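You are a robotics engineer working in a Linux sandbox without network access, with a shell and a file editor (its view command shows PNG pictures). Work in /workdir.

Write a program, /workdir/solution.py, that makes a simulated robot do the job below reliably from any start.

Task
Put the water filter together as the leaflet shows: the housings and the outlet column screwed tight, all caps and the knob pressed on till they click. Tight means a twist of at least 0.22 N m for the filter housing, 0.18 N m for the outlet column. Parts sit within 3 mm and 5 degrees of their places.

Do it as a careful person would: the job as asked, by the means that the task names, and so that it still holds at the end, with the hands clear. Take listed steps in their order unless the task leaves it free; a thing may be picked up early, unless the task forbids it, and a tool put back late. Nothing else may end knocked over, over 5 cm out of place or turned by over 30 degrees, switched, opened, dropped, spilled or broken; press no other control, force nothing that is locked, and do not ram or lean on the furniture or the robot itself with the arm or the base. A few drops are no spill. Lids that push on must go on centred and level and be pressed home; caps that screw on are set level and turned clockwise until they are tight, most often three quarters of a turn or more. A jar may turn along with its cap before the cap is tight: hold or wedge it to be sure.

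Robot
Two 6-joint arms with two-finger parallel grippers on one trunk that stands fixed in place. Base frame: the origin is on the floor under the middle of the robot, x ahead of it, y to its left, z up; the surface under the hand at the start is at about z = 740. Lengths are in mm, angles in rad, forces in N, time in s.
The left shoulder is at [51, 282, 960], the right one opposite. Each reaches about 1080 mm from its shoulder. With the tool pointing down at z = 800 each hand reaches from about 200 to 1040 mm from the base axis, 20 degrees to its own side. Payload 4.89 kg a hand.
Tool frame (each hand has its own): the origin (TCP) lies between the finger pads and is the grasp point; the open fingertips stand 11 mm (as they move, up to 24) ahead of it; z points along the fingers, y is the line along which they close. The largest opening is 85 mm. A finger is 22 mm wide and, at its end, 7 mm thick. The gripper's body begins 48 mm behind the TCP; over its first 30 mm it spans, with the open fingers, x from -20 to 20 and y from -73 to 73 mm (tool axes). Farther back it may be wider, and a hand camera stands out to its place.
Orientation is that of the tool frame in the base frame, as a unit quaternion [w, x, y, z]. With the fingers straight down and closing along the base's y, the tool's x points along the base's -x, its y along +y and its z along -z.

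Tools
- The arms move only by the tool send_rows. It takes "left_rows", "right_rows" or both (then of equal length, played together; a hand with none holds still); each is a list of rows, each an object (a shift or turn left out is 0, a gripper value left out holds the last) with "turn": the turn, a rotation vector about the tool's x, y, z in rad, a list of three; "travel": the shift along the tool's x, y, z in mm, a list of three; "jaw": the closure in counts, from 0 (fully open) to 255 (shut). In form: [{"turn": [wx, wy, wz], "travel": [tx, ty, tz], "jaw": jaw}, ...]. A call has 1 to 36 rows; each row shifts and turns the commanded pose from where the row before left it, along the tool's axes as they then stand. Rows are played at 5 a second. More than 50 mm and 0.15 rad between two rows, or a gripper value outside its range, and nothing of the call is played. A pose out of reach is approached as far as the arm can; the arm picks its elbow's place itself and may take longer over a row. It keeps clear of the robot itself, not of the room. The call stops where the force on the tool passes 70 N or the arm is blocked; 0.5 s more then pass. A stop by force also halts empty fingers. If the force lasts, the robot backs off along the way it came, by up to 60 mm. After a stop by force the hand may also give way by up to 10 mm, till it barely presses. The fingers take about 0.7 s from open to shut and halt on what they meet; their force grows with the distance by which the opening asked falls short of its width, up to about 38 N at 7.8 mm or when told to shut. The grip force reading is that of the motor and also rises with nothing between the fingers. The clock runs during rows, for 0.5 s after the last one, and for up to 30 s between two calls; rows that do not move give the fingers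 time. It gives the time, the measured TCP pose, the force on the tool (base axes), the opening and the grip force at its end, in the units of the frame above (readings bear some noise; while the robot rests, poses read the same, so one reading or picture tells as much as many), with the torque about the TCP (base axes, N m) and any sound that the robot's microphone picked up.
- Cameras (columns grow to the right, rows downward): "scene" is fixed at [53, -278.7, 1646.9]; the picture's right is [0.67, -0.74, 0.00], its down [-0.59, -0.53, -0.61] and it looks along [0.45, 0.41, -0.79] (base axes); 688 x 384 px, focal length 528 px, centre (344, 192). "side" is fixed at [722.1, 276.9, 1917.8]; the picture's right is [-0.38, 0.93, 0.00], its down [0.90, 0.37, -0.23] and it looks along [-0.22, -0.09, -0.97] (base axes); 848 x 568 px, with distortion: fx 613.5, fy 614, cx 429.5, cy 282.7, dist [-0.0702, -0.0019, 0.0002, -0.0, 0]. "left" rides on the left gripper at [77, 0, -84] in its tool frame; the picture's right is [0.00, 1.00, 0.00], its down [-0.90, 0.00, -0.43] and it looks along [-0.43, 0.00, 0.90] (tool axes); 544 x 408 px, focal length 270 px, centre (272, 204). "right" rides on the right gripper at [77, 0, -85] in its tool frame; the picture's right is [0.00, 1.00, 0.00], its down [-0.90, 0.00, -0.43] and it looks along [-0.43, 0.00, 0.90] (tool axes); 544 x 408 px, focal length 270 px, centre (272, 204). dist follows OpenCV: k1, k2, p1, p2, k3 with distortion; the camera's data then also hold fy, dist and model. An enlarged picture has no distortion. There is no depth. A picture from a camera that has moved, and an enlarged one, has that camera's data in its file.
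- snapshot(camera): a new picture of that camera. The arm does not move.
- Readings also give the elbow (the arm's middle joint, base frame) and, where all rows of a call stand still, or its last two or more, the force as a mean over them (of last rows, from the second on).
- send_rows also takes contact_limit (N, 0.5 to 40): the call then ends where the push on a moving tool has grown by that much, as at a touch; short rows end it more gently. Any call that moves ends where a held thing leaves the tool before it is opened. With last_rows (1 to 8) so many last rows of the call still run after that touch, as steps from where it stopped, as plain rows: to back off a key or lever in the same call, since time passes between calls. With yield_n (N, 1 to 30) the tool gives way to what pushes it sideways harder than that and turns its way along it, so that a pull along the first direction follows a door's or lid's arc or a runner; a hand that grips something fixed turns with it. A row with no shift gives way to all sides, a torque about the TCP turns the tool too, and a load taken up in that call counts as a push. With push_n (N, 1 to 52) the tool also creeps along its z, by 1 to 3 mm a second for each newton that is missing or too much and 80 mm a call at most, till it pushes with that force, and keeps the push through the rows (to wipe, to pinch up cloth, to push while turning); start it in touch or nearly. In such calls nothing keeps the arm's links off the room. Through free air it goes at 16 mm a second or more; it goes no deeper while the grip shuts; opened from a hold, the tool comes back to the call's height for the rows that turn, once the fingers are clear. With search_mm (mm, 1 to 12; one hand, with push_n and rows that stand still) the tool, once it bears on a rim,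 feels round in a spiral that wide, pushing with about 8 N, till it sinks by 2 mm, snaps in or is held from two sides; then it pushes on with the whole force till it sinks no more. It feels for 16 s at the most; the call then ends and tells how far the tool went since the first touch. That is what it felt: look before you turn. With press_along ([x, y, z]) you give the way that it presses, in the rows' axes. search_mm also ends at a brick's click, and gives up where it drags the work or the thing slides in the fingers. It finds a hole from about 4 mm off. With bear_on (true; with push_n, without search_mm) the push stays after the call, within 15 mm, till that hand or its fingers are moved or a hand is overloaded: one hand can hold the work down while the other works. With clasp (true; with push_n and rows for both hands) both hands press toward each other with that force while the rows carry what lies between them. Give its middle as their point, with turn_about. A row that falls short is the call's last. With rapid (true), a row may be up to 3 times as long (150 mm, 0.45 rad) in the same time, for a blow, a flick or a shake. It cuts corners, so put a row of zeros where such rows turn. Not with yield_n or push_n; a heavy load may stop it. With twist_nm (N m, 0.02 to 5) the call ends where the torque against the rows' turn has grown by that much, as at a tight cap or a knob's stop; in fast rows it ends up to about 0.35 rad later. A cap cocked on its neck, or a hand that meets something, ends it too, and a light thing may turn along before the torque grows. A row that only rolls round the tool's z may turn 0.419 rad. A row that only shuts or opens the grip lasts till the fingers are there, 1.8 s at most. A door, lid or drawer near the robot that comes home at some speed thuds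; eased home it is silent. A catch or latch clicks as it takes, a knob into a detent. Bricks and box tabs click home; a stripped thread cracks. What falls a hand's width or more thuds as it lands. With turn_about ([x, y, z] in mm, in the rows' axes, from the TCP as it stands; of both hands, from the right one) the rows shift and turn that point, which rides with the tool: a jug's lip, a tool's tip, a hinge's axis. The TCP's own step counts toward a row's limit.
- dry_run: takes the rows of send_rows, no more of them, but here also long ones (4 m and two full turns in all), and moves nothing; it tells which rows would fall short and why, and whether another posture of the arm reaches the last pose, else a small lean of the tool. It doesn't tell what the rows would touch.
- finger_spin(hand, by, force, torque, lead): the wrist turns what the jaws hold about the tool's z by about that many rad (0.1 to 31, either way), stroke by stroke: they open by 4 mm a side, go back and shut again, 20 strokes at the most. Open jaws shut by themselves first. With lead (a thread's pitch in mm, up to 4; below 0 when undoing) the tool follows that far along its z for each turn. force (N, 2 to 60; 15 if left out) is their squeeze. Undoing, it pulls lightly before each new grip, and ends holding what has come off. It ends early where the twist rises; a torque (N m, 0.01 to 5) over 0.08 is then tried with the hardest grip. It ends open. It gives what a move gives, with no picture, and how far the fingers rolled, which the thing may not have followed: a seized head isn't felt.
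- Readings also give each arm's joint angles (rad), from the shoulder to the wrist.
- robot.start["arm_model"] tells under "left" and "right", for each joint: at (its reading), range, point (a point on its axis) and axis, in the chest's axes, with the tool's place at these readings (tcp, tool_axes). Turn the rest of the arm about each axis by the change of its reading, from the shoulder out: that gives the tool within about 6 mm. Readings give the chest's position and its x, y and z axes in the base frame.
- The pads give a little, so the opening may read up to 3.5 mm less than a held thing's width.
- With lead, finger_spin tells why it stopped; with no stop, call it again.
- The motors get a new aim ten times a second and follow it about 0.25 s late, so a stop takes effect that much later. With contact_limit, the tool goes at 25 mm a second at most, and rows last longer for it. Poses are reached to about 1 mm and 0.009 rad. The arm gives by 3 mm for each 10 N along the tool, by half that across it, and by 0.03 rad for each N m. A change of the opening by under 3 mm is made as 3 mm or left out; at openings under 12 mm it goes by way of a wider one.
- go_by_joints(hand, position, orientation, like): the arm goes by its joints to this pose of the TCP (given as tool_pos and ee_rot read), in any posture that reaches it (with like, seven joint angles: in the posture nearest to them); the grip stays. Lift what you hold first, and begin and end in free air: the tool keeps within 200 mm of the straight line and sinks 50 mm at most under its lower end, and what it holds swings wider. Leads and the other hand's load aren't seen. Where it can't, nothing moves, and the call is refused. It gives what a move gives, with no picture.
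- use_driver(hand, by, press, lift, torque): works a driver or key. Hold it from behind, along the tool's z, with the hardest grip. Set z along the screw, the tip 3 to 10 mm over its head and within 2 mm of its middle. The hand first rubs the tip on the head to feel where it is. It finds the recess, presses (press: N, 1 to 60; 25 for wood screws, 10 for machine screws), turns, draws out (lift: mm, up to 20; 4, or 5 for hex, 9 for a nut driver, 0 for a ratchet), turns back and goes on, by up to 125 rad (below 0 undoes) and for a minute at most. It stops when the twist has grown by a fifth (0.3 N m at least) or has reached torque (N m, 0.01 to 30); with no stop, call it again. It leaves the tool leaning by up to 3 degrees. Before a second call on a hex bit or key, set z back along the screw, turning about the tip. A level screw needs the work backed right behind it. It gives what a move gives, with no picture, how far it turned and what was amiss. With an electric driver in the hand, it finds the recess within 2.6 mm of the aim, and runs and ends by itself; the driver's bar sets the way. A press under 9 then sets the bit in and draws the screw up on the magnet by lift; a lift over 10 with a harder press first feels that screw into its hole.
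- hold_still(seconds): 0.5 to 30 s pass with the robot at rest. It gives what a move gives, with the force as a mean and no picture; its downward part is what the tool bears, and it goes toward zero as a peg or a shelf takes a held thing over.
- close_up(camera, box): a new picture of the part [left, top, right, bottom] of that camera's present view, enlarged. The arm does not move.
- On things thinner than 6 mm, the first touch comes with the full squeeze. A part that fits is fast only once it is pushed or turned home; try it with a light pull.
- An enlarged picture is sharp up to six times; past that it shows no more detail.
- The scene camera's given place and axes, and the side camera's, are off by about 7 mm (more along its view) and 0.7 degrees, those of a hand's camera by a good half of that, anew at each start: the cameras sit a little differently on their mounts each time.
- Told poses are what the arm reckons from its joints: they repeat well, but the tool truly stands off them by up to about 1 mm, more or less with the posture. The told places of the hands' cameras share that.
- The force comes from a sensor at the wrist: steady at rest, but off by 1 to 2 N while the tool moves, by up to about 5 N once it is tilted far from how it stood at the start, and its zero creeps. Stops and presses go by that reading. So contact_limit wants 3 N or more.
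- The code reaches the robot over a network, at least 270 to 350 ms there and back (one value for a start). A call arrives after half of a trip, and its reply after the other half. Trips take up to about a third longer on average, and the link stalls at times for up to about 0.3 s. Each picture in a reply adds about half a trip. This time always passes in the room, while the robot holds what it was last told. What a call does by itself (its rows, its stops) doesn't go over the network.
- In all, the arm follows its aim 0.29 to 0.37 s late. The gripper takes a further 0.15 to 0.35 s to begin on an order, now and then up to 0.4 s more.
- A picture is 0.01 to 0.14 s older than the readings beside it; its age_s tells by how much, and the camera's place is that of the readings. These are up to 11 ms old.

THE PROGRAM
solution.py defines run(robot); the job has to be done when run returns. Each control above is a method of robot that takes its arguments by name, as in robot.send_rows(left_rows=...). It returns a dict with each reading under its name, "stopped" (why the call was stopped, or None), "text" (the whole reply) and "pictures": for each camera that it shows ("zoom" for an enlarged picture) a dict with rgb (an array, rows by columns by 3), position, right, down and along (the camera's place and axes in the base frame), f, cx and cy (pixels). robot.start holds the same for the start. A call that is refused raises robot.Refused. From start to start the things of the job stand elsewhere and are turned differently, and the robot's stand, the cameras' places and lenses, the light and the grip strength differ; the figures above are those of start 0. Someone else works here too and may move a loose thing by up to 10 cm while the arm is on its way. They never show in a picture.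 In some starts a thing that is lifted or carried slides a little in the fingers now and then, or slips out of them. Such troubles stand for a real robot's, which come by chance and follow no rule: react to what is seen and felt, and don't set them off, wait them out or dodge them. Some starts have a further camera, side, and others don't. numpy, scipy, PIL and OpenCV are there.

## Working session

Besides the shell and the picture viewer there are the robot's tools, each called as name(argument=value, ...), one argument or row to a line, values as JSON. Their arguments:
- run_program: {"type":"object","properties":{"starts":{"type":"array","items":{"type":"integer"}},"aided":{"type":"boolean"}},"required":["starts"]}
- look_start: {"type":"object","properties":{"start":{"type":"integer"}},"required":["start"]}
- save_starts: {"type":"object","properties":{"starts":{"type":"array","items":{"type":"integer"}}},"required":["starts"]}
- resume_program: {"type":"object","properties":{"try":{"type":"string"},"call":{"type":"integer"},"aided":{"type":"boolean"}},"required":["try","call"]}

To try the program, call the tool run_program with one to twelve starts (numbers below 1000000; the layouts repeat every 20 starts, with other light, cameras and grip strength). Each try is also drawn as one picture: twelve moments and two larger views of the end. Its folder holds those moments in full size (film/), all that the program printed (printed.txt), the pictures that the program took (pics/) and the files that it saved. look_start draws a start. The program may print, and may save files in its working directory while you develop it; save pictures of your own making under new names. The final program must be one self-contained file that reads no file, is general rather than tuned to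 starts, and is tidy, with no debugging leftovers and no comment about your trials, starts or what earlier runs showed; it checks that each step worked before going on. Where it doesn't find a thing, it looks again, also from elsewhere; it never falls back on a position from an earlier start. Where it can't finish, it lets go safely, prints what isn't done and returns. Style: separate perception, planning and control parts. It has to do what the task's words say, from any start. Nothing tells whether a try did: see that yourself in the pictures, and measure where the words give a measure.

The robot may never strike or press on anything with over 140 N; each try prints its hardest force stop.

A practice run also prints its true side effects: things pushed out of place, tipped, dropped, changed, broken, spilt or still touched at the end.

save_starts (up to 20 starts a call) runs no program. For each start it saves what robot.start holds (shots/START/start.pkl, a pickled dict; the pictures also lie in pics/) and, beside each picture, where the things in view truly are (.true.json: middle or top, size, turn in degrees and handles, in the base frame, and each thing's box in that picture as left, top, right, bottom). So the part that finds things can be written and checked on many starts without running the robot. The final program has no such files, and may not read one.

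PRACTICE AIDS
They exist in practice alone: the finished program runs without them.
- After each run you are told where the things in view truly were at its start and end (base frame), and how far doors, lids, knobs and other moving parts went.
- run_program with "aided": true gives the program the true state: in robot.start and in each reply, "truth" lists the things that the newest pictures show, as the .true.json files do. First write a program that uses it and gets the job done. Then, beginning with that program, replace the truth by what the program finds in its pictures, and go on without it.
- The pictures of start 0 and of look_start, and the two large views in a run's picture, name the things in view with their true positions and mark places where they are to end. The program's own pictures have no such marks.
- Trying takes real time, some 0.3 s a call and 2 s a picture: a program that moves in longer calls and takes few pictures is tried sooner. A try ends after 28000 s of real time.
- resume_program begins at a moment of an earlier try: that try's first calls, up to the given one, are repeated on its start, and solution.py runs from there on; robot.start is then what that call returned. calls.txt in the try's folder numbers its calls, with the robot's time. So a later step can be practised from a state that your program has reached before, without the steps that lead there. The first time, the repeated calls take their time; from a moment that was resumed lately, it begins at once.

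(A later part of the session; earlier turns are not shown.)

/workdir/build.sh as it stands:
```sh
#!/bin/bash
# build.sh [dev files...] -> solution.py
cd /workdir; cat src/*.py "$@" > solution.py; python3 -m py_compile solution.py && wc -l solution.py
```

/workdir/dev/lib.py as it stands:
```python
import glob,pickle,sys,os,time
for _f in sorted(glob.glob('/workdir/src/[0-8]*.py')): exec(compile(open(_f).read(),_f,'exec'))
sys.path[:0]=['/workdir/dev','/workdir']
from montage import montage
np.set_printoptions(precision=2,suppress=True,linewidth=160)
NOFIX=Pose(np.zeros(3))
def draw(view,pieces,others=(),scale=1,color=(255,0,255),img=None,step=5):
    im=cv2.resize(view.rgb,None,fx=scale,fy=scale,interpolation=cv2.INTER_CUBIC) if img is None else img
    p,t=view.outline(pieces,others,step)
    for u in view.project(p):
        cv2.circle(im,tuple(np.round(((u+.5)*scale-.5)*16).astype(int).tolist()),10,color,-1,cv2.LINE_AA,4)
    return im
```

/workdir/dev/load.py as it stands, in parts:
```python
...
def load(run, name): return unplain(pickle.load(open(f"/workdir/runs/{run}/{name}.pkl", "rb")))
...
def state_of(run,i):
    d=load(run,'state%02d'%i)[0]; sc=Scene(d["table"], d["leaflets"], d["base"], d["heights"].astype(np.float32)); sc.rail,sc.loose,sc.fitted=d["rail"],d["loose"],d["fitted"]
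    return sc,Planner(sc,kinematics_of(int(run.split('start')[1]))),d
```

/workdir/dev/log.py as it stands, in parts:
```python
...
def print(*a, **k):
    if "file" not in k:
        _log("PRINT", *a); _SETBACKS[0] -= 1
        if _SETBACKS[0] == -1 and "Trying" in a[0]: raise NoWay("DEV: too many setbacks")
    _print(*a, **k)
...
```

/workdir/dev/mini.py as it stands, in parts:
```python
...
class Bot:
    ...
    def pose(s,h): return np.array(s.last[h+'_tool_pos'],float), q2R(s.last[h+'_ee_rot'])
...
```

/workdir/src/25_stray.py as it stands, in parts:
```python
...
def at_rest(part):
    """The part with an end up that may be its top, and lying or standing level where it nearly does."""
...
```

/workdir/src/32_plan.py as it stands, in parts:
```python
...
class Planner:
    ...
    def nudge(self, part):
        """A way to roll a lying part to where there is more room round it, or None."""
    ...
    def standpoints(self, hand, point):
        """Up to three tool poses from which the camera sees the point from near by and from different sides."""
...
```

```bash
cd /workdir && cat src/20_vision.py src/22_colour.py
```

```text
# ======================================================================================
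# Perception: pictures, and fitting the kit's solids to their edges
# ======================================================================================

LEAST_SUPPORT, SURE_SUPPORT = 0.3, 0.45
FINE_BLUR = 1.2


def sample(image, uv, border=cv2.BORDER_REPLICATE):
    """Bilinear values of an image at pixel positions of any shape."""
    flat = uv.reshape(-1, 2).astype(np.float32)
    count = len(flat)
    grid = np.resize(flat, (max(1, -(-count // 1024)), 1024, 2))
    values = cv2.remap(image, grid[..., 0], grid[..., 1], cv2.INTER_LINEAR, borderMode=border)
    return values.reshape((-1,) + image.shape[2:])[:count].reshape(uv.shape[:-1] + image.shape[2:])


class View:
    """A hand camera's picture. told is the camera's reported pose, pose the corrected one."""

    def __init__(self, picture, hand, correction, hand_pieces=()):
        axes = np.array([picture["right"], picture["down"], picture["along"]], float).T
        self.told = Pose(np.array(picture["position"], float), Rotation.from_matrix(axes).as_matrix())
        self.pose = self.told @ correction
        self.hand, self.hand_pieces = hand, list(hand_pieces)
        self.rgb = np.asarray(picture["rgb"])
        self.f = float(picture["f"])
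        self.centre = np.array([picture["cx"], picture["cy"]], float) - 0.5
        self.size = np.array(self.rgb.shape[1::-1])
        self._gradients = {}

    def project(self, points, pose=None):
        q = (pose or self.pose).to_local(points)
        return self.centre + self.f * q[..., :2] / np.maximum(q[..., 2:], 1.0)

    def contains(self, uv, margin=3):
        return ((uv >= margin) & (uv <= self.size - 1 - margin)).all(-1)

    def pixel_size(self, point):
        return max(self.pose.to_local(point)[2], 20.0) / self.f

    def gradients(self, blur):
        """Colour gradients (rows, columns, 3) along u and v, in units of their noise."""
        if blur not in self._gradients:
            smooth = cv2.GaussianBlur(np.sqrt(self.rgb.astype(np.float32) + 6), (0, 0), blur)
            gu, gv = cv2.Sobel(smooth, -1, 1, 0, ksize=1), cv2.Sobel(smooth, -1, 0, 1, ksize=1)
            noise = np.median(np.linalg.norm(gu[::3, ::3], axis=2)) + 0.03 / blur
            self._gradients = {key: kept for key, kept in self._gradients.items() if key == FINE_BLUR}
            self._gradients[blur] = gu / noise, gv / noise
        return self._gradients[blur]

    def hidden(self, points, pieces, margin):
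        """Which points are out of sight behind the pieces."""
        toward = self.pose.p - points
        length = np.linalg.norm(toward, axis=1, keepdims=True)
        steps = np.r_[np.arange(1.0, 9.0, 1.0), np.arange(10.0, length.max(initial=12.0) - 15, 2.5)]
        steps = steps[steps > 4 * margin]
        ray = points[:, None] + np.minimum(steps[None, :], length - 15)[..., None] * (toward / length)[:, None]
        return (distance_to(pieces, ray, limit=margin + 1) < margin).any(1)

    def outline(self, pieces, others=(), step_px=5.0):
        """The visible edge points of the pieces, and their tangents."""
        points, tangents = [], []
        for piece in pieces:
            step = step_px * self.pixel_size(piece.at.to_world(piece.sphere[0]))
            p, t = piece.edges(piece.at.to_local(self.pose.p), step)
            points.append(piece.at.to_world(p))
            tangents.append(t @ piece.at.R.T)
        points, tangents = np.concatenate(points), np.concatenate(tangents)
        keep = self.contains(self.project(points))
        keep[keep] = ~self.hidden(points[keep], [piece for piece in pieces if not piece.clear], -0.1)
        keep[keep] = ~self.hidden(points[keep], list(others) + self.hand_pieces, 0.3)
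        return points[keep], tangents[keep]

    def normals(self, points, tangents):
        uv = self.project(points)
        along = unit(self.project(points + 0.1 * tangents) - uv + 1e-9)
        return uv, np.stack([along[:, 1], -along[:, 0]], 1)

    def edge_strength(self, uv, normals, blur, smear=(0.0,)):
        """How strongly the colour changes along the normals and not across them."""
        gu, gv = self.gradients(blur)
        nu, nv = normals[..., :1], normals[..., 1:]
        tangents = np.concatenate([-nv, nu], -1)
        du = sum(sample(gu, uv + s * tangents) for s in smear) / len(smear)
        dv = sum(sample(gv, uv + s * tangents) for s in smear) / len(smear)
        along = np.linalg.norm(du * nu + dv * nv, axis=-1)
        across = np.linalg.norm(dv * nu - du * nv, axis=-1)
        return np.maximum(along - across, 0) * self.contains(uv, 1)

    def best_shift(self, points, tangents, reach_px):
        """The shift in the picture that lays the edge points best on edges, and its score."""
        stride = max(1, len(points) // 150)
        uv, normals = self.normals(points[::stride], tangents[::stride])
        shift, score = np.zeros(2), 0.0
        spacing = max(1.0, round(reach_px / 14))
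        for reach, step in ((reach_px, spacing), (1.5 * spacing, max(0.5, spacing / 3))):
            line = step * np.arange(-math.ceil(reach / step), math.ceil(reach / step) + 1)
            shifts = shift + np.stack(np.meshgrid(line, line), -1).reshape(-1, 2)
            strength = self.edge_strength(uv + shifts[:, None], normals[None], max(FINE_BLUR, round(0.7 * step, 1)))
            scores = (strength / (strength + 8)).mean(1)
            shift, score = shifts[scores.argmax()], scores.max()
        return shift, score

    def match_edges(self, points, tangents, window):
        """For each point the nearest clear edge along its normal: pixel, normal and weight."""
        uv, normals = self.normals(points, tangents)
        offsets = np.arange(-window - 0.5, window + 0.51, 0.5)
        lines = uv[:, None] + offsets[None, :, None] * normals[:, None]
        strength = self.edge_strength(lines, normals[:, None], FINE_BLUR, (-2.0, 0.0, 2.0))
        before, here, after = strength[:, :-2], strength[:, 1:-1], strength[:, 2:]
        peaks = here * (here >= before) * (here > after) * np.exp(-0.5 * (offsets[1:-1] / window) ** 2)
        rows, best = np.arange(len(uv)), peaks.argmax(1)
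        a, b, c = before[rows, best], here[rows, best], after[rows, best]
        found = offsets[1:-1][best] + 0.25 * np.clip((c - a) / np.maximum(2 * b - a - c, 1e-6), -1, 1)
        weight = np.clip((b - 1.5) / 5, 0, 1) * (peaks[rows, best] > 0)
        return uv + found[:, None] * normals, normals, weight


@dataclass
class Fit:
    """A fitted pose, the share of its outline that lies on edges, and its size against the model's."""
    pose: Pose
    support: float = 0.0
    scale: float = 1.0


def solve_motion(fit, guess, sigma, frame, sightings, noise):
    """One step toward the fit that lays model points on their matched edges.

    sigma tells how far its place, turn and size may differ from the guess.
    """
    pose = fit.pose
    offset = np.r_[frame.T @ (pose.p - guess.p), frame.T @ turn_of(pose.R @ guess.R.T), fit.scale - 1]
    normal_matrix, gradient = np.diag(1 / sigma ** 2), -offset / sigma ** 2
    for view, points, spokes, (edges, normals, weight) in sightings:
        uv = view.project(points)
        error = dot(edges - uv, normals)
        moves = [*frame.T, *(np.cross(axis, points - pose.p) for axis in frame.T), spokes]
        slope = np.stack([dot(view.project(points + 1e-3 * move) - uv, normals) / 1e-3 for move in moves], 1)
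        weight = weight / (1 + (error / noise) ** 2) / 0.5 ** 2 * min(1.0, 60 / max(len(points), 1))
        normal_matrix += slope.T @ (slope * weight[:, None])
        gradient += slope.T @ (error * weight)
    step = np.linalg.solve(normal_matrix, gradient)
    return Fit(Pose(pose.p + frame @ step[:3], turn(frame @ step[3:6]) @ pose.R), 0.0, fit.scale + step[6])


def fit_solid(views, model, guesses, sigma, reach, others=(), frame=np.eye(3), size_sigma=0.005):
    """Fit a rigid model to the edges in the views.

    The best of the guesses, shifted by up to reach mm in the first view, is refined; sigma holds
    how freely it moves along and about the axes of frame. others may hide it.
    """
    sigma = np.maximum(np.r_[sigma, size_sigma], 1e-5)
    first, best = views[0], None
    for guess in guesses:
        points, tangents = first.outline(placed(model, guess), others)
        if len(points) >= 8:
            shift, score = first.best_shift(points, tangents, reach / first.pixel_size(points.mean(0)))
            if best is None or score > best[0]:
                best = score, guess, points, shift
    if best is None:
        return Fit(guesses[0])
    _, guess, points, shift = best
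    fit, local = Fit(guess), np.tile(guess.to_local(points), (2, 1))
    centre = local.mean(0)
    aims = np.tile(first.project(points) + shift, (2, 1)), np.repeat(np.eye(2), len(points), 0), 0.05 + 0 * local[:, 0]
    for _ in range(2):
        fit = solve_motion(fit, guess, sigma, frame, [(first, fit.pose.to_world(local), 0 * local, aims)], 1e4)

    def sighting(view, local, tangents, window):
        points = fit.pose.to_world(centre + fit.scale * (local - centre))
        return view, points, (local - centre) @ fit.pose.R.T, view.match_edges(points, tangents @ fit.pose.R.T, window)

    for window, rounds in ((4.0, 2), (2.5, 3), (1.5, 3)):
        outlines = [(view, *view.outline(placed(model, fit.pose), others)) for view in views]
        outlines = [(view, fit.pose.to_local(p), t @ fit.pose.R) for view, p, t in outlines if len(p)]
        for _ in range(rounds):
            fit = solve_motion(fit, guess, sigma, frame, [sighting(*o, window) for o in outlines], window / 2)
    if outlines:
        fit.support = float(np.concatenate([sighting(*o, 1.5)[3][2] for o in outlines]).mean())
    return fit


# --------------------------------------------------------------------------------------
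# Perception: colours, and telling a part by its looks
# --------------------------------------------------------------------------------------

def ramp(value, zero, one):
    return np.clip((value - zero) / (one - zero), 0, 1)


def tones(rgb):
    """Greenness, warmth and lightness of each pixel, on a log scale."""
    log = np.log(cv2.GaussianBlur(rgb.astype(np.float32), (0, 0), 0.8) + 8)
    return log[..., 1] - (log[..., 0] + log[..., 2]) / 2, log[..., 0] - log[..., 2], log.mean(2)


def table_tone(views):
    """Greenness and warmth of the table top as one camera shows it."""
    green, warm, light = (np.concatenate([t[::3, ::3].ravel() for t in group])
                          for group in zip(*(tones(view.rgb) for view in views)))
    chosen = (light > np.percentile(light, 45)) & (green > np.percentile(green, 70))
    return np.median(green[chosen]), np.median(warm[chosen])


def colour_masks(view, tone):
    """For each named colour how well each pixel matches it, judged against the table's tone."""
    green, warm, light = tones(view.rgb)
    green, warm = green - tone[0], warm - tone[1]
    table = ramp(np.hypot(green / 0.03, warm / 0.12), 1.9, 0.9)
    bare = light[table > 0.9]
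    light = light - (np.median(bare) if bare.size > 5000 else np.percentile(light, 70))
    grey = ramp(green, -0.025, -0.055) * ramp(green, -0.2, -0.14) * ramp(np.abs(warm), 0.3, 0.2)
    shaded = ramp(np.hypot((green - 0.035) / 0.03, (warm - 0.12) / 0.12), 1.9, 0.9) * ramp(light, -0.3, -0.5)
    table = np.maximum(table * ramp(light, -1.2, -0.9), shaded * ramp(light, -1.4, -1.1))
    masks = {
        "table": table,
        "blue": ramp(warm, -0.4, -0.65),
        "bluish": ramp(warm, -0.15, -0.3) * ramp(green, -0.03, -0.07),
        "clear": ramp(warm, -0.08, -0.18) * ramp(green, -0.1, -0.07) * ramp(warm, -0.65, -0.4),
        "green": ramp(green, 0.12, 0.25) * ramp(np.abs(warm), 0.6, 0.4),
        "yellow": ramp(warm, 0.4, 0.8) * ramp(green, -0.02, 0.1),
        "red": ramp(warm, 0.3, 0.6) * ramp(green, -0.15, -0.25),
        "black": grey * ramp(light, -0.45, -1.05),
        "white": grey * ramp(light, -0.65, -0.3) * ramp(warm, -0.09, -0.04),
        "chrome": ramp(np.hypot(green / 0.03, warm / 0.07), 0.8, 1.7) * ramp(light, -1.4, -1.1)
        * ramp(np.abs(warm - 0.1), 0.3, 0.2) * ramp(green, 0.02, 0.0),
    }
    masks["mirror"] = np.maximum(masks["chrome"], ramp(np.hypot(green / 0.08, warm / 0.25), 1.5, 1.0))
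    return {name: mask.astype(np.float16) for name, mask in masks.items()}


def silhouette(view, pieces):
    """1 for the pixels that the pieces cover."""
    total = np.zeros(view.rgb.shape[:2], np.uint8)

    def filled(points):
        mask = np.zeros_like(total)
        points = points[view.pose.to_local(points)[:, 2] > 8]
        if len(points):
            cv2.fillConvexPoly(mask, cv2.convexHull((8 * view.project(points)).round().astype(np.int32)), 1, shift=3)
        return mask

    for piece in pieces:
        mask = filled(piece.at.to_world(piece.corners))
        if isinstance(piece, Round) and piece.bore:
            foot, top = (filled(piece.at.to_world(circle(piece.bore, h, 24))) for h in piece.span)
            mask &= 1 - (foot & top)
        total |= mask
    return total


def widened(mask, pixels):
    return cv2.distanceTransform(1 - mask, cv2.DIST_L2, 3) <= pixels


def unhidden(view, pieces):
    return ~widened(silhouette(view, pieces), 3 * view.f / LENS_F)


def jointly(scores):
    return np.prod(np.maximum(scores, 0), axis=0) ** (1 / len(scores))


def likeness(part, views, masks, clear):
    """How well the part's colours fill its outline, and end there, in the views' clear pixels."""
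    patches = part.kind.showing(part.pose.lean)
    sums = np.zeros((len(patches), 4))
    for view, colours, usable in zip(views, masks, clear):
        pixel = view.pixel_size(part.middle)
        whole = silhouette(view, part.pieces)
        beyond = usable & ~widened(whole, 1.0 + 1.5 / pixel)
        for row, patch in zip(sums, patches):
            piece = Round(((patch.radius, patch.low), (patch.radius, patch.high)), patch.bore, at=part.pose)
            area = whole if len(sums) == 1 else silhouette(view, [piece])
            inside, around = (area > 0) & usable, widened(area, 7.0 / pixel) & beyond
            colour = np.float32(colours[patch.colour])
            row += np.array([colour[inside].sum(), inside.sum(), colour[around].sum(), around.sum()]) * pixel ** 2
    stands_out = np.array([patch.stands_out for patch in patches])
    return float(jointly(sums[:, 0] / (sums[:, 1] + 10) - stands_out * sums[:, 2] / (sums[:, 3] + 10)))
```

```bash
cd /workdir && cat src/24_survey.py src/30_arm.py
```

```text
# --------------------------------------------------------------------------------------
# Perception: what stands where on the table
# --------------------------------------------------------------------------------------

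CELL = 2.5
GRID_X, GRID_Y = np.arange(120.0, 1080.0, CELL), np.arange(-620.0, 950.0, CELL)
GRID = np.stack([*np.meshgrid(GRID_X, GRID_Y, indexing="ij"), np.full((len(GRID_X), len(GRID_Y)), TABLE_Z)], -1)
LEAFLET_LEAN, LEAFLET_LENGTH = 0.52, 330.0
TALLEST_THING = 160.0


def stencil(size, yaw, inside):
    """A kernel over the grid that averages the cells for which inside(along, across) holds."""
    line = CELL * np.arange(-math.ceil(size / CELL), math.ceil(size / CELL) + 1)
    x, y = np.meshgrid(line, line, indexing="ij")
    kernel = inside(x * math.cos(yaw) + y * math.sin(yaw), y * math.cos(yaw) - x * math.sin(yaw))
    return kernel.astype(np.float32) / max(kernel.sum(), 1)


def annulus(inner, outer):
    return stencil(outer, 0, lambda a, b: (np.hypot(a, b) >= inner) & (np.hypot(a, b) <= outer))


def bar(yaw, start, end, half_width, hollow=0.0):
    size = math.hypot(max(abs(start), abs(end)), half_width)
    return stencil(size, yaw, lambda a, b: (a >= start) & (a <= end) & (abs(b) <= half_width) & (abs(b) >= hollow))


def border(yaw, half_length, half_width, gap, breadth):
    def inside(a, b):
        out = np.maximum(np.abs(a) - half_length, np.abs(b) - half_width)
        return (out >= gap) & (out <= gap + breadth)
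    return stencil(math.hypot(half_length, half_width) + 1.5 * max(gap + breadth, 0), yaw, inside)


def contrast(plane, inside, outside):
    """For each cell the plane's mean under one kernel less that under another."""
    size = max(len(inside), len(outside))
    inside, outside = (np.pad(kernel, (size - len(kernel)) // 2) for kernel in (inside, outside))
    return cv2.filter2D(plane, -1, inside - outside, borderType=cv2.BORDER_CONSTANT)


def best_over(yaws, score):
    scores = np.stack([score(yaw) for yaw in yaws])
    return scores.max(0), np.asarray(yaws)[scores.argmax(0)]


def peaks(score, spacing, least, count):
    """Grid indices of the highest maxima that lie apart from each other."""
    score, found = score.astype(np.float32), []
    while len(found) < count and score.max() > least:
        row, column = np.unravel_index(score.argmax(), score.shape)
        found.append((row, column))
        cv2.circle(score, (int(column), int(row)), round(spacing / CELL), -1.0, -1)
    return found


def front_edge(cells, depth):
    """The frame of the straight near edge of a region of the grid, and the points on that edge."""
    columns = np.flatnonzero(cells.any(0))
    points = GRID[cells[:, columns].argmax(0), columns]
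    points = points[np.abs(points[:, 0] - np.percentile(points[:, 0], 35)) < depth]
    slope, offset = least_squares(lambda c: points[:, 0] - c[0] * points[:, 1] - c[1],
                                  (0.0, np.median(points[:, 0])), loss="cauchy", f_scale=2.0).x
    frame = upright((offset, 0.0), 0.0, -math.atan(slope))
    return frame, frame.to_local(points)


def value_at(cells, point):
    return ndimage.map_coordinates(cells, (point - GRID[0, 0])[:2, None] / CELL, order=0)[0]


def within(table, inset):
    return (np.abs(table.at.to_local(GRID)[..., :2]) < table.half[:2] - inset).all(-1)


class Relief:
    """Whatever stands on the table up to the given heights over the grid, as a solid."""
    STEP = 2 * CELL

    def __init__(self, heights):
        self.heights = heights
        coarse = ndimage.maximum_filter(heights, 2)[::2, ::2]
        levels = np.arange(self.STEP / 2, TALLEST_THING + 70, self.STEP)
        self.field = np.float32(ndimage.distance_transform_edt(coarse[..., None] < levels, self.STEP) - self.STEP / 2)
        self.at = Pose(GRID[0, 0] + UP * self.STEP / 2)
        self.sphere = np.zeros(3), 1e5

    def distance(self, q):
        above = np.maximum(q[:, 2] - self.STEP * (self.field.shape[2] - 1), 0)
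        return above + ndimage.map_coordinates(self.field, q.T / self.STEP, order=1, mode="nearest")


class Survey:
    """Wide views of the table, laid over each other on level planes."""

    def __init__(self, views, tone):
        self.views = views
        self.masks = [colour_masks(view, tone[view.hand]) for view in views]
        self.clear = [unhidden(view, view.hand_pieces) for view in views]

    def ignore(self, pieces):
        """Leaves out of what follows the pixels that these known things cover."""
        self.clear = [clear & unhidden(view, pieces) for view, clear in zip(self.views, self.clear)]

    def layers(self, colour, height):
        """Each view's mask on the plane at that height, and where the view sees that plane."""
        layers = []
        for view, masks, clear in zip(self.views, self.masks, self.clear):
            lens = np.array([[view.f, 0, view.centre[0]], [0, view.f, view.centre[1]], [0, 0, 1]])
            to_pixels = lens @ np.c_[CELL * view.pose.R.T[:, [1, 0]], view.pose.to_local(GRID[0, 0] + UP * height)]
            layers.append([cv2.warpPerspective(image, to_pixels, GRID.shape[1::-1],
                                               flags=cv2.INTER_LINEAR | cv2.WARP_INVERSE_MAP)
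                           for image in np.float32([masks[colour], clear])])
        values, seen = np.moveaxis(layers, 1, 0)
        return values * (seen > 0.9), seen > 0.9

    def plane(self, colour, *heights):
        sums = np.sum([[layer.sum(0) for layer in self.layers(colour, height)] for height in heights], 0)
        return (sums[0] / (sums[1] + 0.15 * len(heights))).astype(np.float32)

    def empty(self, height):
        """The cells at that height through which a view sees bare table, and the cells seen at all."""
        values, seen = self.layers("table", height)
        return cv2.GaussianBlur(values.max(0), (0, 0), 0.8) > 0.6, seen.any(0)

    def table_top(self):
        """A block for the table as far as it has been seen."""
        labels, _ = ndimage.label(ndimage.binary_opening(self.empty(0.0)[0], np.ones((5, 5))))
        sizes = np.bincount(labels.ravel())[1:]
        cells = np.isin(labels, 1 + np.flatnonzero(sizes >= 0.05 * sizes.max()))
        frame, _ = front_edge(cells, 40.0)
        (_, right, _), (far, left, _) = np.percentile(frame.to_local(GRID[cells]), (0, 99.99), axis=0)
        return placed([block((0, far), (right, left), (-60, 0))], frame)[0]

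    def leaflets(self, table):
        """The leaning sheets at the back of the table."""
        bare, seen = self.empty(0.0)
        back = within(table, 0) & (table.at.to_local(GRID)[..., 0] > table.half[0] - 300)
        covered = back & seen & ~ndimage.binary_opening(bare, np.ones((3, 3)))
        labels, count = ndimage.label(ndimage.binary_opening(covered, np.ones((20, 60))))
        sheets = []
        for label in range(1, count + 1):
            frame, edge = front_edge(labels == label, 20.0)
            sheet = block((-CELL, 170), (edge[:, 1].min() - CELL, edge[:, 1].max() + CELL), (0, LEAFLET_LENGTH))
            sheets += placed([sheet], Pose(frame.p, frame.R @ turn((0, LEAFLET_LEAN, 0))))
        return sheets

    def heights(self, table, known=()):
        """How high things can reach on each cell, leaving out the known solids."""
        bare, seen = self.empty(0.0)
        covered = seen & ~bare & within(table, 8) & (distance_to(known, GRID + UP * 10) > 9)
        covered = ndimage.binary_opening(covered, np.ones((4, 4)))
        heights = np.zeros(covered.shape, np.float32)
        for height in np.arange(10.0, TALLEST_THING + 1, 10.0):
            heights[covered] = height
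            covered &= ~self.empty(height)[0]
        tall = ndimage.maximum_filter(heights * (heights > 45), 7)
        return np.maximum(heights, tall)

    def nearest_views(self, point, count):
        def worth(i):
            uv = self.views[i].project(point)
            seen = self.views[i].contains(uv, 15) and self.clear[i][int(uv[1]), int(uv[0])]
            return np.linalg.norm(self.views[i].pose.p - point) + (0 if seen else 1e4)
        order = sorted(range(len(self.views)), key=worth)
        return [self.views[i] for i in order[:count] if worth(i) < 1e4]

    def base(self, allowed, model):
        """The fit of the base, told from other white things by the model of what stands on it."""
        white = self.plane("white", DECK)
        score, yaws = best_over(np.arange(0, math.pi, math.pi / 48), lambda yaw: contrast(
            white, border(yaw, 180, 50, -22, 18), border(yaw, 180, 50, 6, 16)))
        fits = [fit_solid(views, model, [upright(GRID[i], 0, yaws[i] + flip)], (10, 10, 0, 0, 0, 0.05), 10)
                for i in peaks(score * allowed, 60, 0.2, 2) for flip in (0, math.pi)
                if (views := self.nearest_views(GRID[i] + UP * DECK, 3))]
        return max(fits, key=lambda fit: fit.support, default=None)

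    def standing_score(self, kind, level):
        if kind is SPOUT:
            hub, arm = self.plane("chrome", level + 20), self.plane("chrome", level + 27)
            score, yaws = best_over(np.arange(0, 2 * math.pi, math.pi / 36), lambda yaw: contrast(
                arm, bar(yaw, 30, 85, 4), bar(yaw, 30, 85, 14)))
            return contrast(hub, annulus(7, 15), annulus(21, 30)) + score, yaws
        scores = []
        for patch in kind.showing(0.0):
            count = math.ceil((patch.high - patch.low) / 25)
            plane = self.plane(patch.colour, *(level + np.linspace(patch.low, patch.high, 2 * count + 1)[1::2]))
            inside = annulus(patch.bore, max(patch.radius - 1, patch.bore + 3))
            scores.append(contrast(plane, inside, annulus(patch.radius + 4, patch.radius + 12) * patch.stands_out))
            if kind is SEAL:
                scores = [2 * np.minimum(scores[0], contrast(plane, inside, annulus(14, 21)))]
        return jointly(scores), np.zeros(GRID.shape[:2])

    def lying_score(self, kind):
        planes = [self.plane(patch.colour, kind.radius) for patch in kind.patches]

        def score(yaw):
            scores = []
            for plane, patch in zip(planes, kind.patches):
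                start, end = patch.low - kind.height / 2, patch.high - kind.height / 2
                around = bar(yaw, start - 8, end + 8, patch.radius + 10) * patch.stands_out
                scores.append(contrast(plane, bar(yaw, start, end, patch.radius), around))
            return 2 * jointly(scores)
        return best_over(np.arange(0, 2 * math.pi, math.pi / 18), score)

    def room_round(self, radius):
        """For each cell the share of its surroundings that may be bare table or lie before the table."""
        bare, seen = self.empty(0.0)
        before = np.cumsum(ndimage.maximum_filter1d(bare, 41, axis=1), 0) == 0
        return cv2.filter2D((bare | ~seen | before).astype(np.float32), -1, annulus(radius + 4, radius + 20))

    def candidates(self, kind, expected, lying):
        """Places that look like a lying or a standing part of this kind."""
        score, yaws = self.lying_score(kind) if lying else self.standing_score(kind, kind.rest)
        if not lying and not kind.rest:
            score = score * ramp(self.room_round(kind.radius), 0.3, 0.6)
        for i in peaks(score * expected, kind.radius + 14, 0.12, 16 if lying else kind.count + 3):
            for slide in (0.0, -9.0, 9.0) if lying else (0.0,):
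                pose = resting(kind, GRID[i] + slide * heading(yaws[i]), lying * math.pi / 2, yaws[i], kind.rest)
                yield Part(kind, pose, expected[i])

    def find(self, kind, expected, known, lying):
        """The parts of this kind that the views show apart from the known solids, the likeliest first.

        expected tells for each cell how well such a part may be there.
        """
        found, free = [], distance_to(known, GRID + UP * (DECK + 5), 5.0) > 3
        for part in self.candidates(kind, expected * free, lying):
            if views := self.nearest_views(part.middle, 3):
                fit = fit_part(part, views, 6.0, known)
                looks = likeness(Part(kind, fit.pose), self.views, self.masks, self.clear)
                found.append(Part(kind, fit.pose, part.score * looks * math.sqrt(fit.support)))
        return apart(found)

    def kit(self, table, base, leaflets):
        """All parts of the kit that are seen, and the heights of what else covers the table."""
        known, parts = placed([SLAB] + BASE_MODEL, base) + leaflets, []
        expected = within(table, 0) * ramp(np.linalg.norm(GRID - base.p, axis=2), 850, 600)
        self.ignore(known)
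        for kind in KINDS:
            found = self.find(kind, expected, known, lying=kind is HOUSING)[:kind.count]
            pieces = [piece for part in found for piece in part.pieces]
            self.ignore(pieces)
            parts, known = parts + found, known + pieces
        return parts, self.heights(table, known)


def apart(parts):
    """The parts by their scores, without those that stand in a likelier one's place."""
    chosen = []
    for part in sorted(parts, key=lambda part: -part.score):
        if all(flat_distance(part.middle, other.middle) > 1.6 * part.kind.radius
               and flat_distance(part.mark, other.mark) > 0.7 * part.kind.radius for other in chosen):
            chosen.append(part)
    return chosen


def fit_part(part, views, reach, others, freely=False):
    """Fit a part that keeps its height and its lean or, freely, that may change these too."""
    turns = part.kind is SPOUT or abs(part.pose.axis[2]) < 0.9
    yaws = (0.0, -0.12, 0.12) if turns and part.kind is not SPOUT and not freely else (0.0,)
    sigma = (3, 3, 3, 0.12, 0.12, 0.12) if freely else (reach, reach, 0.3, 0, 0, 0.15 * turns)
    centred = Pose(part.pose.p - part.middle, part.pose.R)
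    guesses = [Pose(part.middle, turn(UP * yaw)) for yaw in yaws]
    fit = fit_solid(views, placed(part.kind.model, centred), guesses, sigma, reach, others)
    return replace(fit, pose=fit.pose @ centred)


# ======================================================================================
# Planning: the arm's postures, grasps and paths
# ======================================================================================

LINK_RADII = np.array([42.0, 42.0, 44.0, 44.0, 62.0, 64.0, 60.0])


def distance_to_line(points, start, end):
    along = end - start
    share = np.clip(dot(points - start, along) / dot(along, along), 0, 1)
    return np.linalg.norm(points - start - share[..., None] * along, axis=-1)


def angle_about(a, b, axis):
    return np.arctan2(dot(np.cross(a, b), axis), dot(a, b) - dot(a, axis) * dot(b, axis))


class Kinematics:
    """Closed-form joint angles and link places of one arm, in the posture that it starts in."""

    def __init__(self, model, chest):
        used = [i for i, (low, high) in enumerate(model["range"]) if high > low]
        self.at = np.array(model["at"])[used]
        self.range = np.array(model["range"])[used]
        self.points = chest.to_world(np.array(model["point"])[used])
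        self.axes = unit(np.array(model["axis"])[used] @ chest.R.T)
        self.tool = Pose(chest.to_world(model["tcp"]), chest.R @ np.array(model["tool_axes"]).T)
        root, shoulder, elbow, wrist, second, last = self.points
        normal = self.axes[1]
        centre = last + self.axes[5] * ((second - last) @ self.axes[5])
        self.setback = (self.tool.p - centre) @ self.tool.axis
        self.sideways = [(p - root) @ normal for p in (shoulder, elbow, wrist, centre)]
        self.wrist_length = (wrist - centre) @ self.axes[4]
        self.limbs = [v - normal * (v @ normal) for v in (elbow - shoulder, wrist - elbow)]
        self.flip = np.sign(np.cross(normal, self.axes[5]) @ self.axes[4])
        self.spin_sign = np.sign(self.axes[5] @ self.tool.axis)

    def solve(self, positions, rotations):
        """Joint angles (n, 6), whether each pose is in easy reach, and the ends of the links (n, 7, 2, 3)."""
        root, normal0 = self.points[0], self.axes[1]
        tool_x, tool_z = rotations[:, :, 0], rotations[:, :, 2]
        centre = positions - self.setback * tool_z
        offset = centre - root
        away = np.hypot(offset[:, 0], offset[:, 1])
        bearing = np.arctan2(offset[:, 1], offset[:, 0]) - np.arcsin(np.clip(self.sideways[3] / away, -1, 1))
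        ahead = np.stack([np.cos(bearing), np.sin(bearing), 0 * bearing], 1)
        normal = np.cross(UP, ahead)
        last_axis = self.spin_sign * tool_z
        crossed = np.cross(normal, last_axis)
        wrist_axis = self.flip * unit(crossed + 1e-9)
        wrist = centre + self.wrist_length * wrist_axis + (self.sideways[2] - self.sideways[3]) * normal
        upper, fore = (np.linalg.norm(limb) for limb in self.limbs)
        out, rise = dot(wrist - root, ahead), (wrist - root)[:, 2]
        span = np.hypot(out, rise)
        slope = np.arctan2(rise, out) + np.arccos(np.clip((upper**2 + span**2 - fore**2) / (2 * upper * span), -1, 1))
        upper_limb = upper * (np.cos(slope)[:, None] * ahead + np.sin(slope)[:, None] * UP)
        fore_limb = out[:, None] * ahead + rise[:, None] * UP - upper_limb
        pitches = [angle_about(UP, new, normal) - angle_about(UP, old, normal0) for new, old in
                   ((upper_limb, self.limbs[0]), (fore_limb, self.limbs[1]), (wrist_axis, self.axes[4]))]
        changes = np.stack([
            angle_about(normal0, normal, self.axes[0]), pitches[0], pitches[1] - pitches[0],
            (pitches[2] - pitches[1]) * np.sign(self.axes[3] @ normal0),
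            angle_about(normal, last_axis, wrist_axis) - angle_about(normal0, self.axes[5], self.axes[4]),
            angle_about(wrist_axis, tool_x, last_axis) - angle_about(self.axes[4], self.tool.R[:, 0], self.axes[5])], 1)
        middle = self.range.mean(1)
        joints = middle + wrap(self.at + changes - middle)
        easy = ((joints > self.range[:, 0] + 0.08) & (joints < self.range[:, 1] - 0.08)).all(1)
        easy &= (span < 0.985 * (upper + fore)) & (away > 190) & (np.linalg.norm(crossed, axis=1) > 0.4)
        elbow = root + upper_limb + self.sideways[1] * normal
        inward = np.sign(self.sideways[3]) * normal
        shoulder = root + self.sideways[0] * normal
        links = ((positions - 150 * tool_z, centre - 25 * tool_z),
                 (centre, centre + 1.45 * self.wrist_length * wrist_axis),
                 (centre + self.wrist_length * wrist_axis, wrist - 32 * inward),
                 (wrist, elbow),
                 (elbow - 30 * inward, elbow + 160 * inward),
                 (shoulder - 140 * inward, shoulder + 20 * inward),
                 (shoulder, shoulder + upper_limb))
        return joints, easy, np.moveaxis(np.array(links), 2, 0)

    def solids(self, pose, margin):
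        """The arm and its hand at a tool pose, thickened by the margin."""
        links = self.solve(pose.p[None], pose.R[None])[2][0]
        rods = [rod(a - radius * unit(b - a), b + radius * unit(b - a), radius + margin)
                for (a, b), radius in zip(links, LINK_RADII)]
        return rods + [rod(pose.to_world(UP * 25), pose.to_world(-UP * 150), 95 + margin)]
```

```bash
cd /workdir && timeout 500 python3 dev/p1.py 3 12 2>&1 | tail -20; cat dev/load.py | head -30; ls dev
```

```text
start 3
Traceback (most recent call last):
  File "/workdir/dev/p1.py", line 35, in <module>
    if sc: simulate(sc,K,len(args)==1); print('   t=%.0f'%(time.time()-t))
           ~~~~~~~~^^^^^^^^^^^^^^^^^^^
  File "/workdir/dev/p1.py", line 21, in simulate
    if not T.staged: tt=P.touch(hand,step,T.place,1.0,1.2)
                        ~~~~~~~^^^^^^^^^^^^^^^^^^^^^^^^^^^
TypeError: Planner.touch() takes 5 positional arguments but 6 were given
exec(open('/workdir/dev/lib.py').read())
def unplain(x):
    if isinstance(x, list): return [unplain(y) for y in x]
    if isinstance(x, tuple) and x and isinstance(x[0], str):
        if x[0] == "Kind": return next(k for k in KINDS if k.name == x[1])
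        if x[0] == "dict": return {unplain(k): unplain(v) for k, v in x[1]}
        if x[0] == "View": return View(x[1], x[2], unplain(x[3]), unplain(x[4]))
        if x[0] in ("Pose", "Round", "Block", "Part"): return globals()[x[0]](**{k: unplain(v) for k, v in x[1].items()})
    return x
def load(run, name): return unplain(pickle.load(open(f"/workdir/runs/{run}/{name}.pkl", "rb")))
def kinematics_of(st):
    s=pickle.load(open(f'/workdir/shots/{st%20}/start.pkl','rb')); chest=Pose(np.array(s['chest position'],float),np.array(s['chest axes'],float).T)
    return {h:Kinematics(s['arm_model'][h],chest) for h in HANDS}
def state_of(run,i):
    d=load(run,'state%02d'%i)[0]; sc=Scene(d["table"], d["leaflets"], d["base"], d["heights"].astype(np.float32)); sc.rail,sc.loose,sc.fitted=d["rail"],d["loose"],d["fitted"]
    return sc,Planner(sc,kinematics_of(int(run.split('start')[1]))),d
c1.py
cal.pkl
cal0.py
cal1.py
cases.py
check.py
d1.py
d2.py
drop.py
e1.py
e10.py
e11.py
e2.py
e3.py
e4.py
e5.py
e6.py
e7.py
e8.py
e9.py
ed.py
exp_arm.py
f0.py
f1.py
f2.py
g0.py
g1.py
h1.py
h2.py
h3.py
h4.py
k1.py
k2.py
k3.py
lib.py
load.py
log.py
m1.py
m2.py
margins.py
meas.py
mini.py
montage.py
o1.py
o2.py
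odd.py
p1.py
p2.py
p3.py
p4.py
p5.py
p6.py
q1.py
res.py
resume.py
s1.py
s2.py
s5.py
seal_stat.py
searches.pkl
sp.py
sp2.py
src_038
stat.py
state.py
stray.py
sup.py
sv.py
sv_report.py
top.py
v0.py
xb.sh
```

```bash
cd /workdir && sed -i 's/P.touch(hand,step,T.place,1.0,1.2)/P.touch(hand,step,T.place,1.0)/' dev/p1.py && timeout 500 python3 dev/p1.py 3 12 2>&1 | tail -20
cat > /tmp/t1.py <<'EOF'
exec(open('/workdir/dev/load.py').read())
r=sorted(glob.glob('/workdir/runs/038_start*'))[0].split('/')[-1]
sc,P,d=state_of(r,0)
p=sc.loose[0]
print(len(P.standpoints('left',p.middle)),len(P.standpoints('right',p.middle)), P.nudge(p) is not None, at_rest(p).pose.p, p.pose.p)
for p in sc.loose[-2:]: print(p.kind.name, at_rest(p).pose.R.round(2).tolist(), p.pose.R.round(2).tolist())
EOF
python3 /tmp/t1.py; ./build.sh dev/log.py
```

```text
start 3
   lllllllllllllLLlLLlLllr(  13/  0)rr
   t=15
start 12
   spout left STAGE [ 437. -182.  766.]   40/ 37 52.0 -> [ 409. -125.  766.]   29/ 37 cost 2.7 z 814 t 4.0 0.3 
   lllllllllllllLlLlLlllL(  -1/  0)ll
   t=21
2 0 True [658.13 546.64 768.4 ] [658.13 546.64 768.65]
knob [[0.26, 0.97, 0.0], [-0.97, 0.26, 0.0], [0.0, 0.0, 1.0]] [[1.0, -0.0, 0.0], [0.0, 1.0, -0.0], [-0.0, 0.0, 1.0]]
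spout [[0.86, 0.51, 0.0], [-0.51, 0.86, 0.0], [0.0, 0.0, 1.0]] [[0.86, 0.51, 0.0], [-0.51, 0.86, -0.0], [-0.0, -0.0, 1.0]]
2740 solution.py
```

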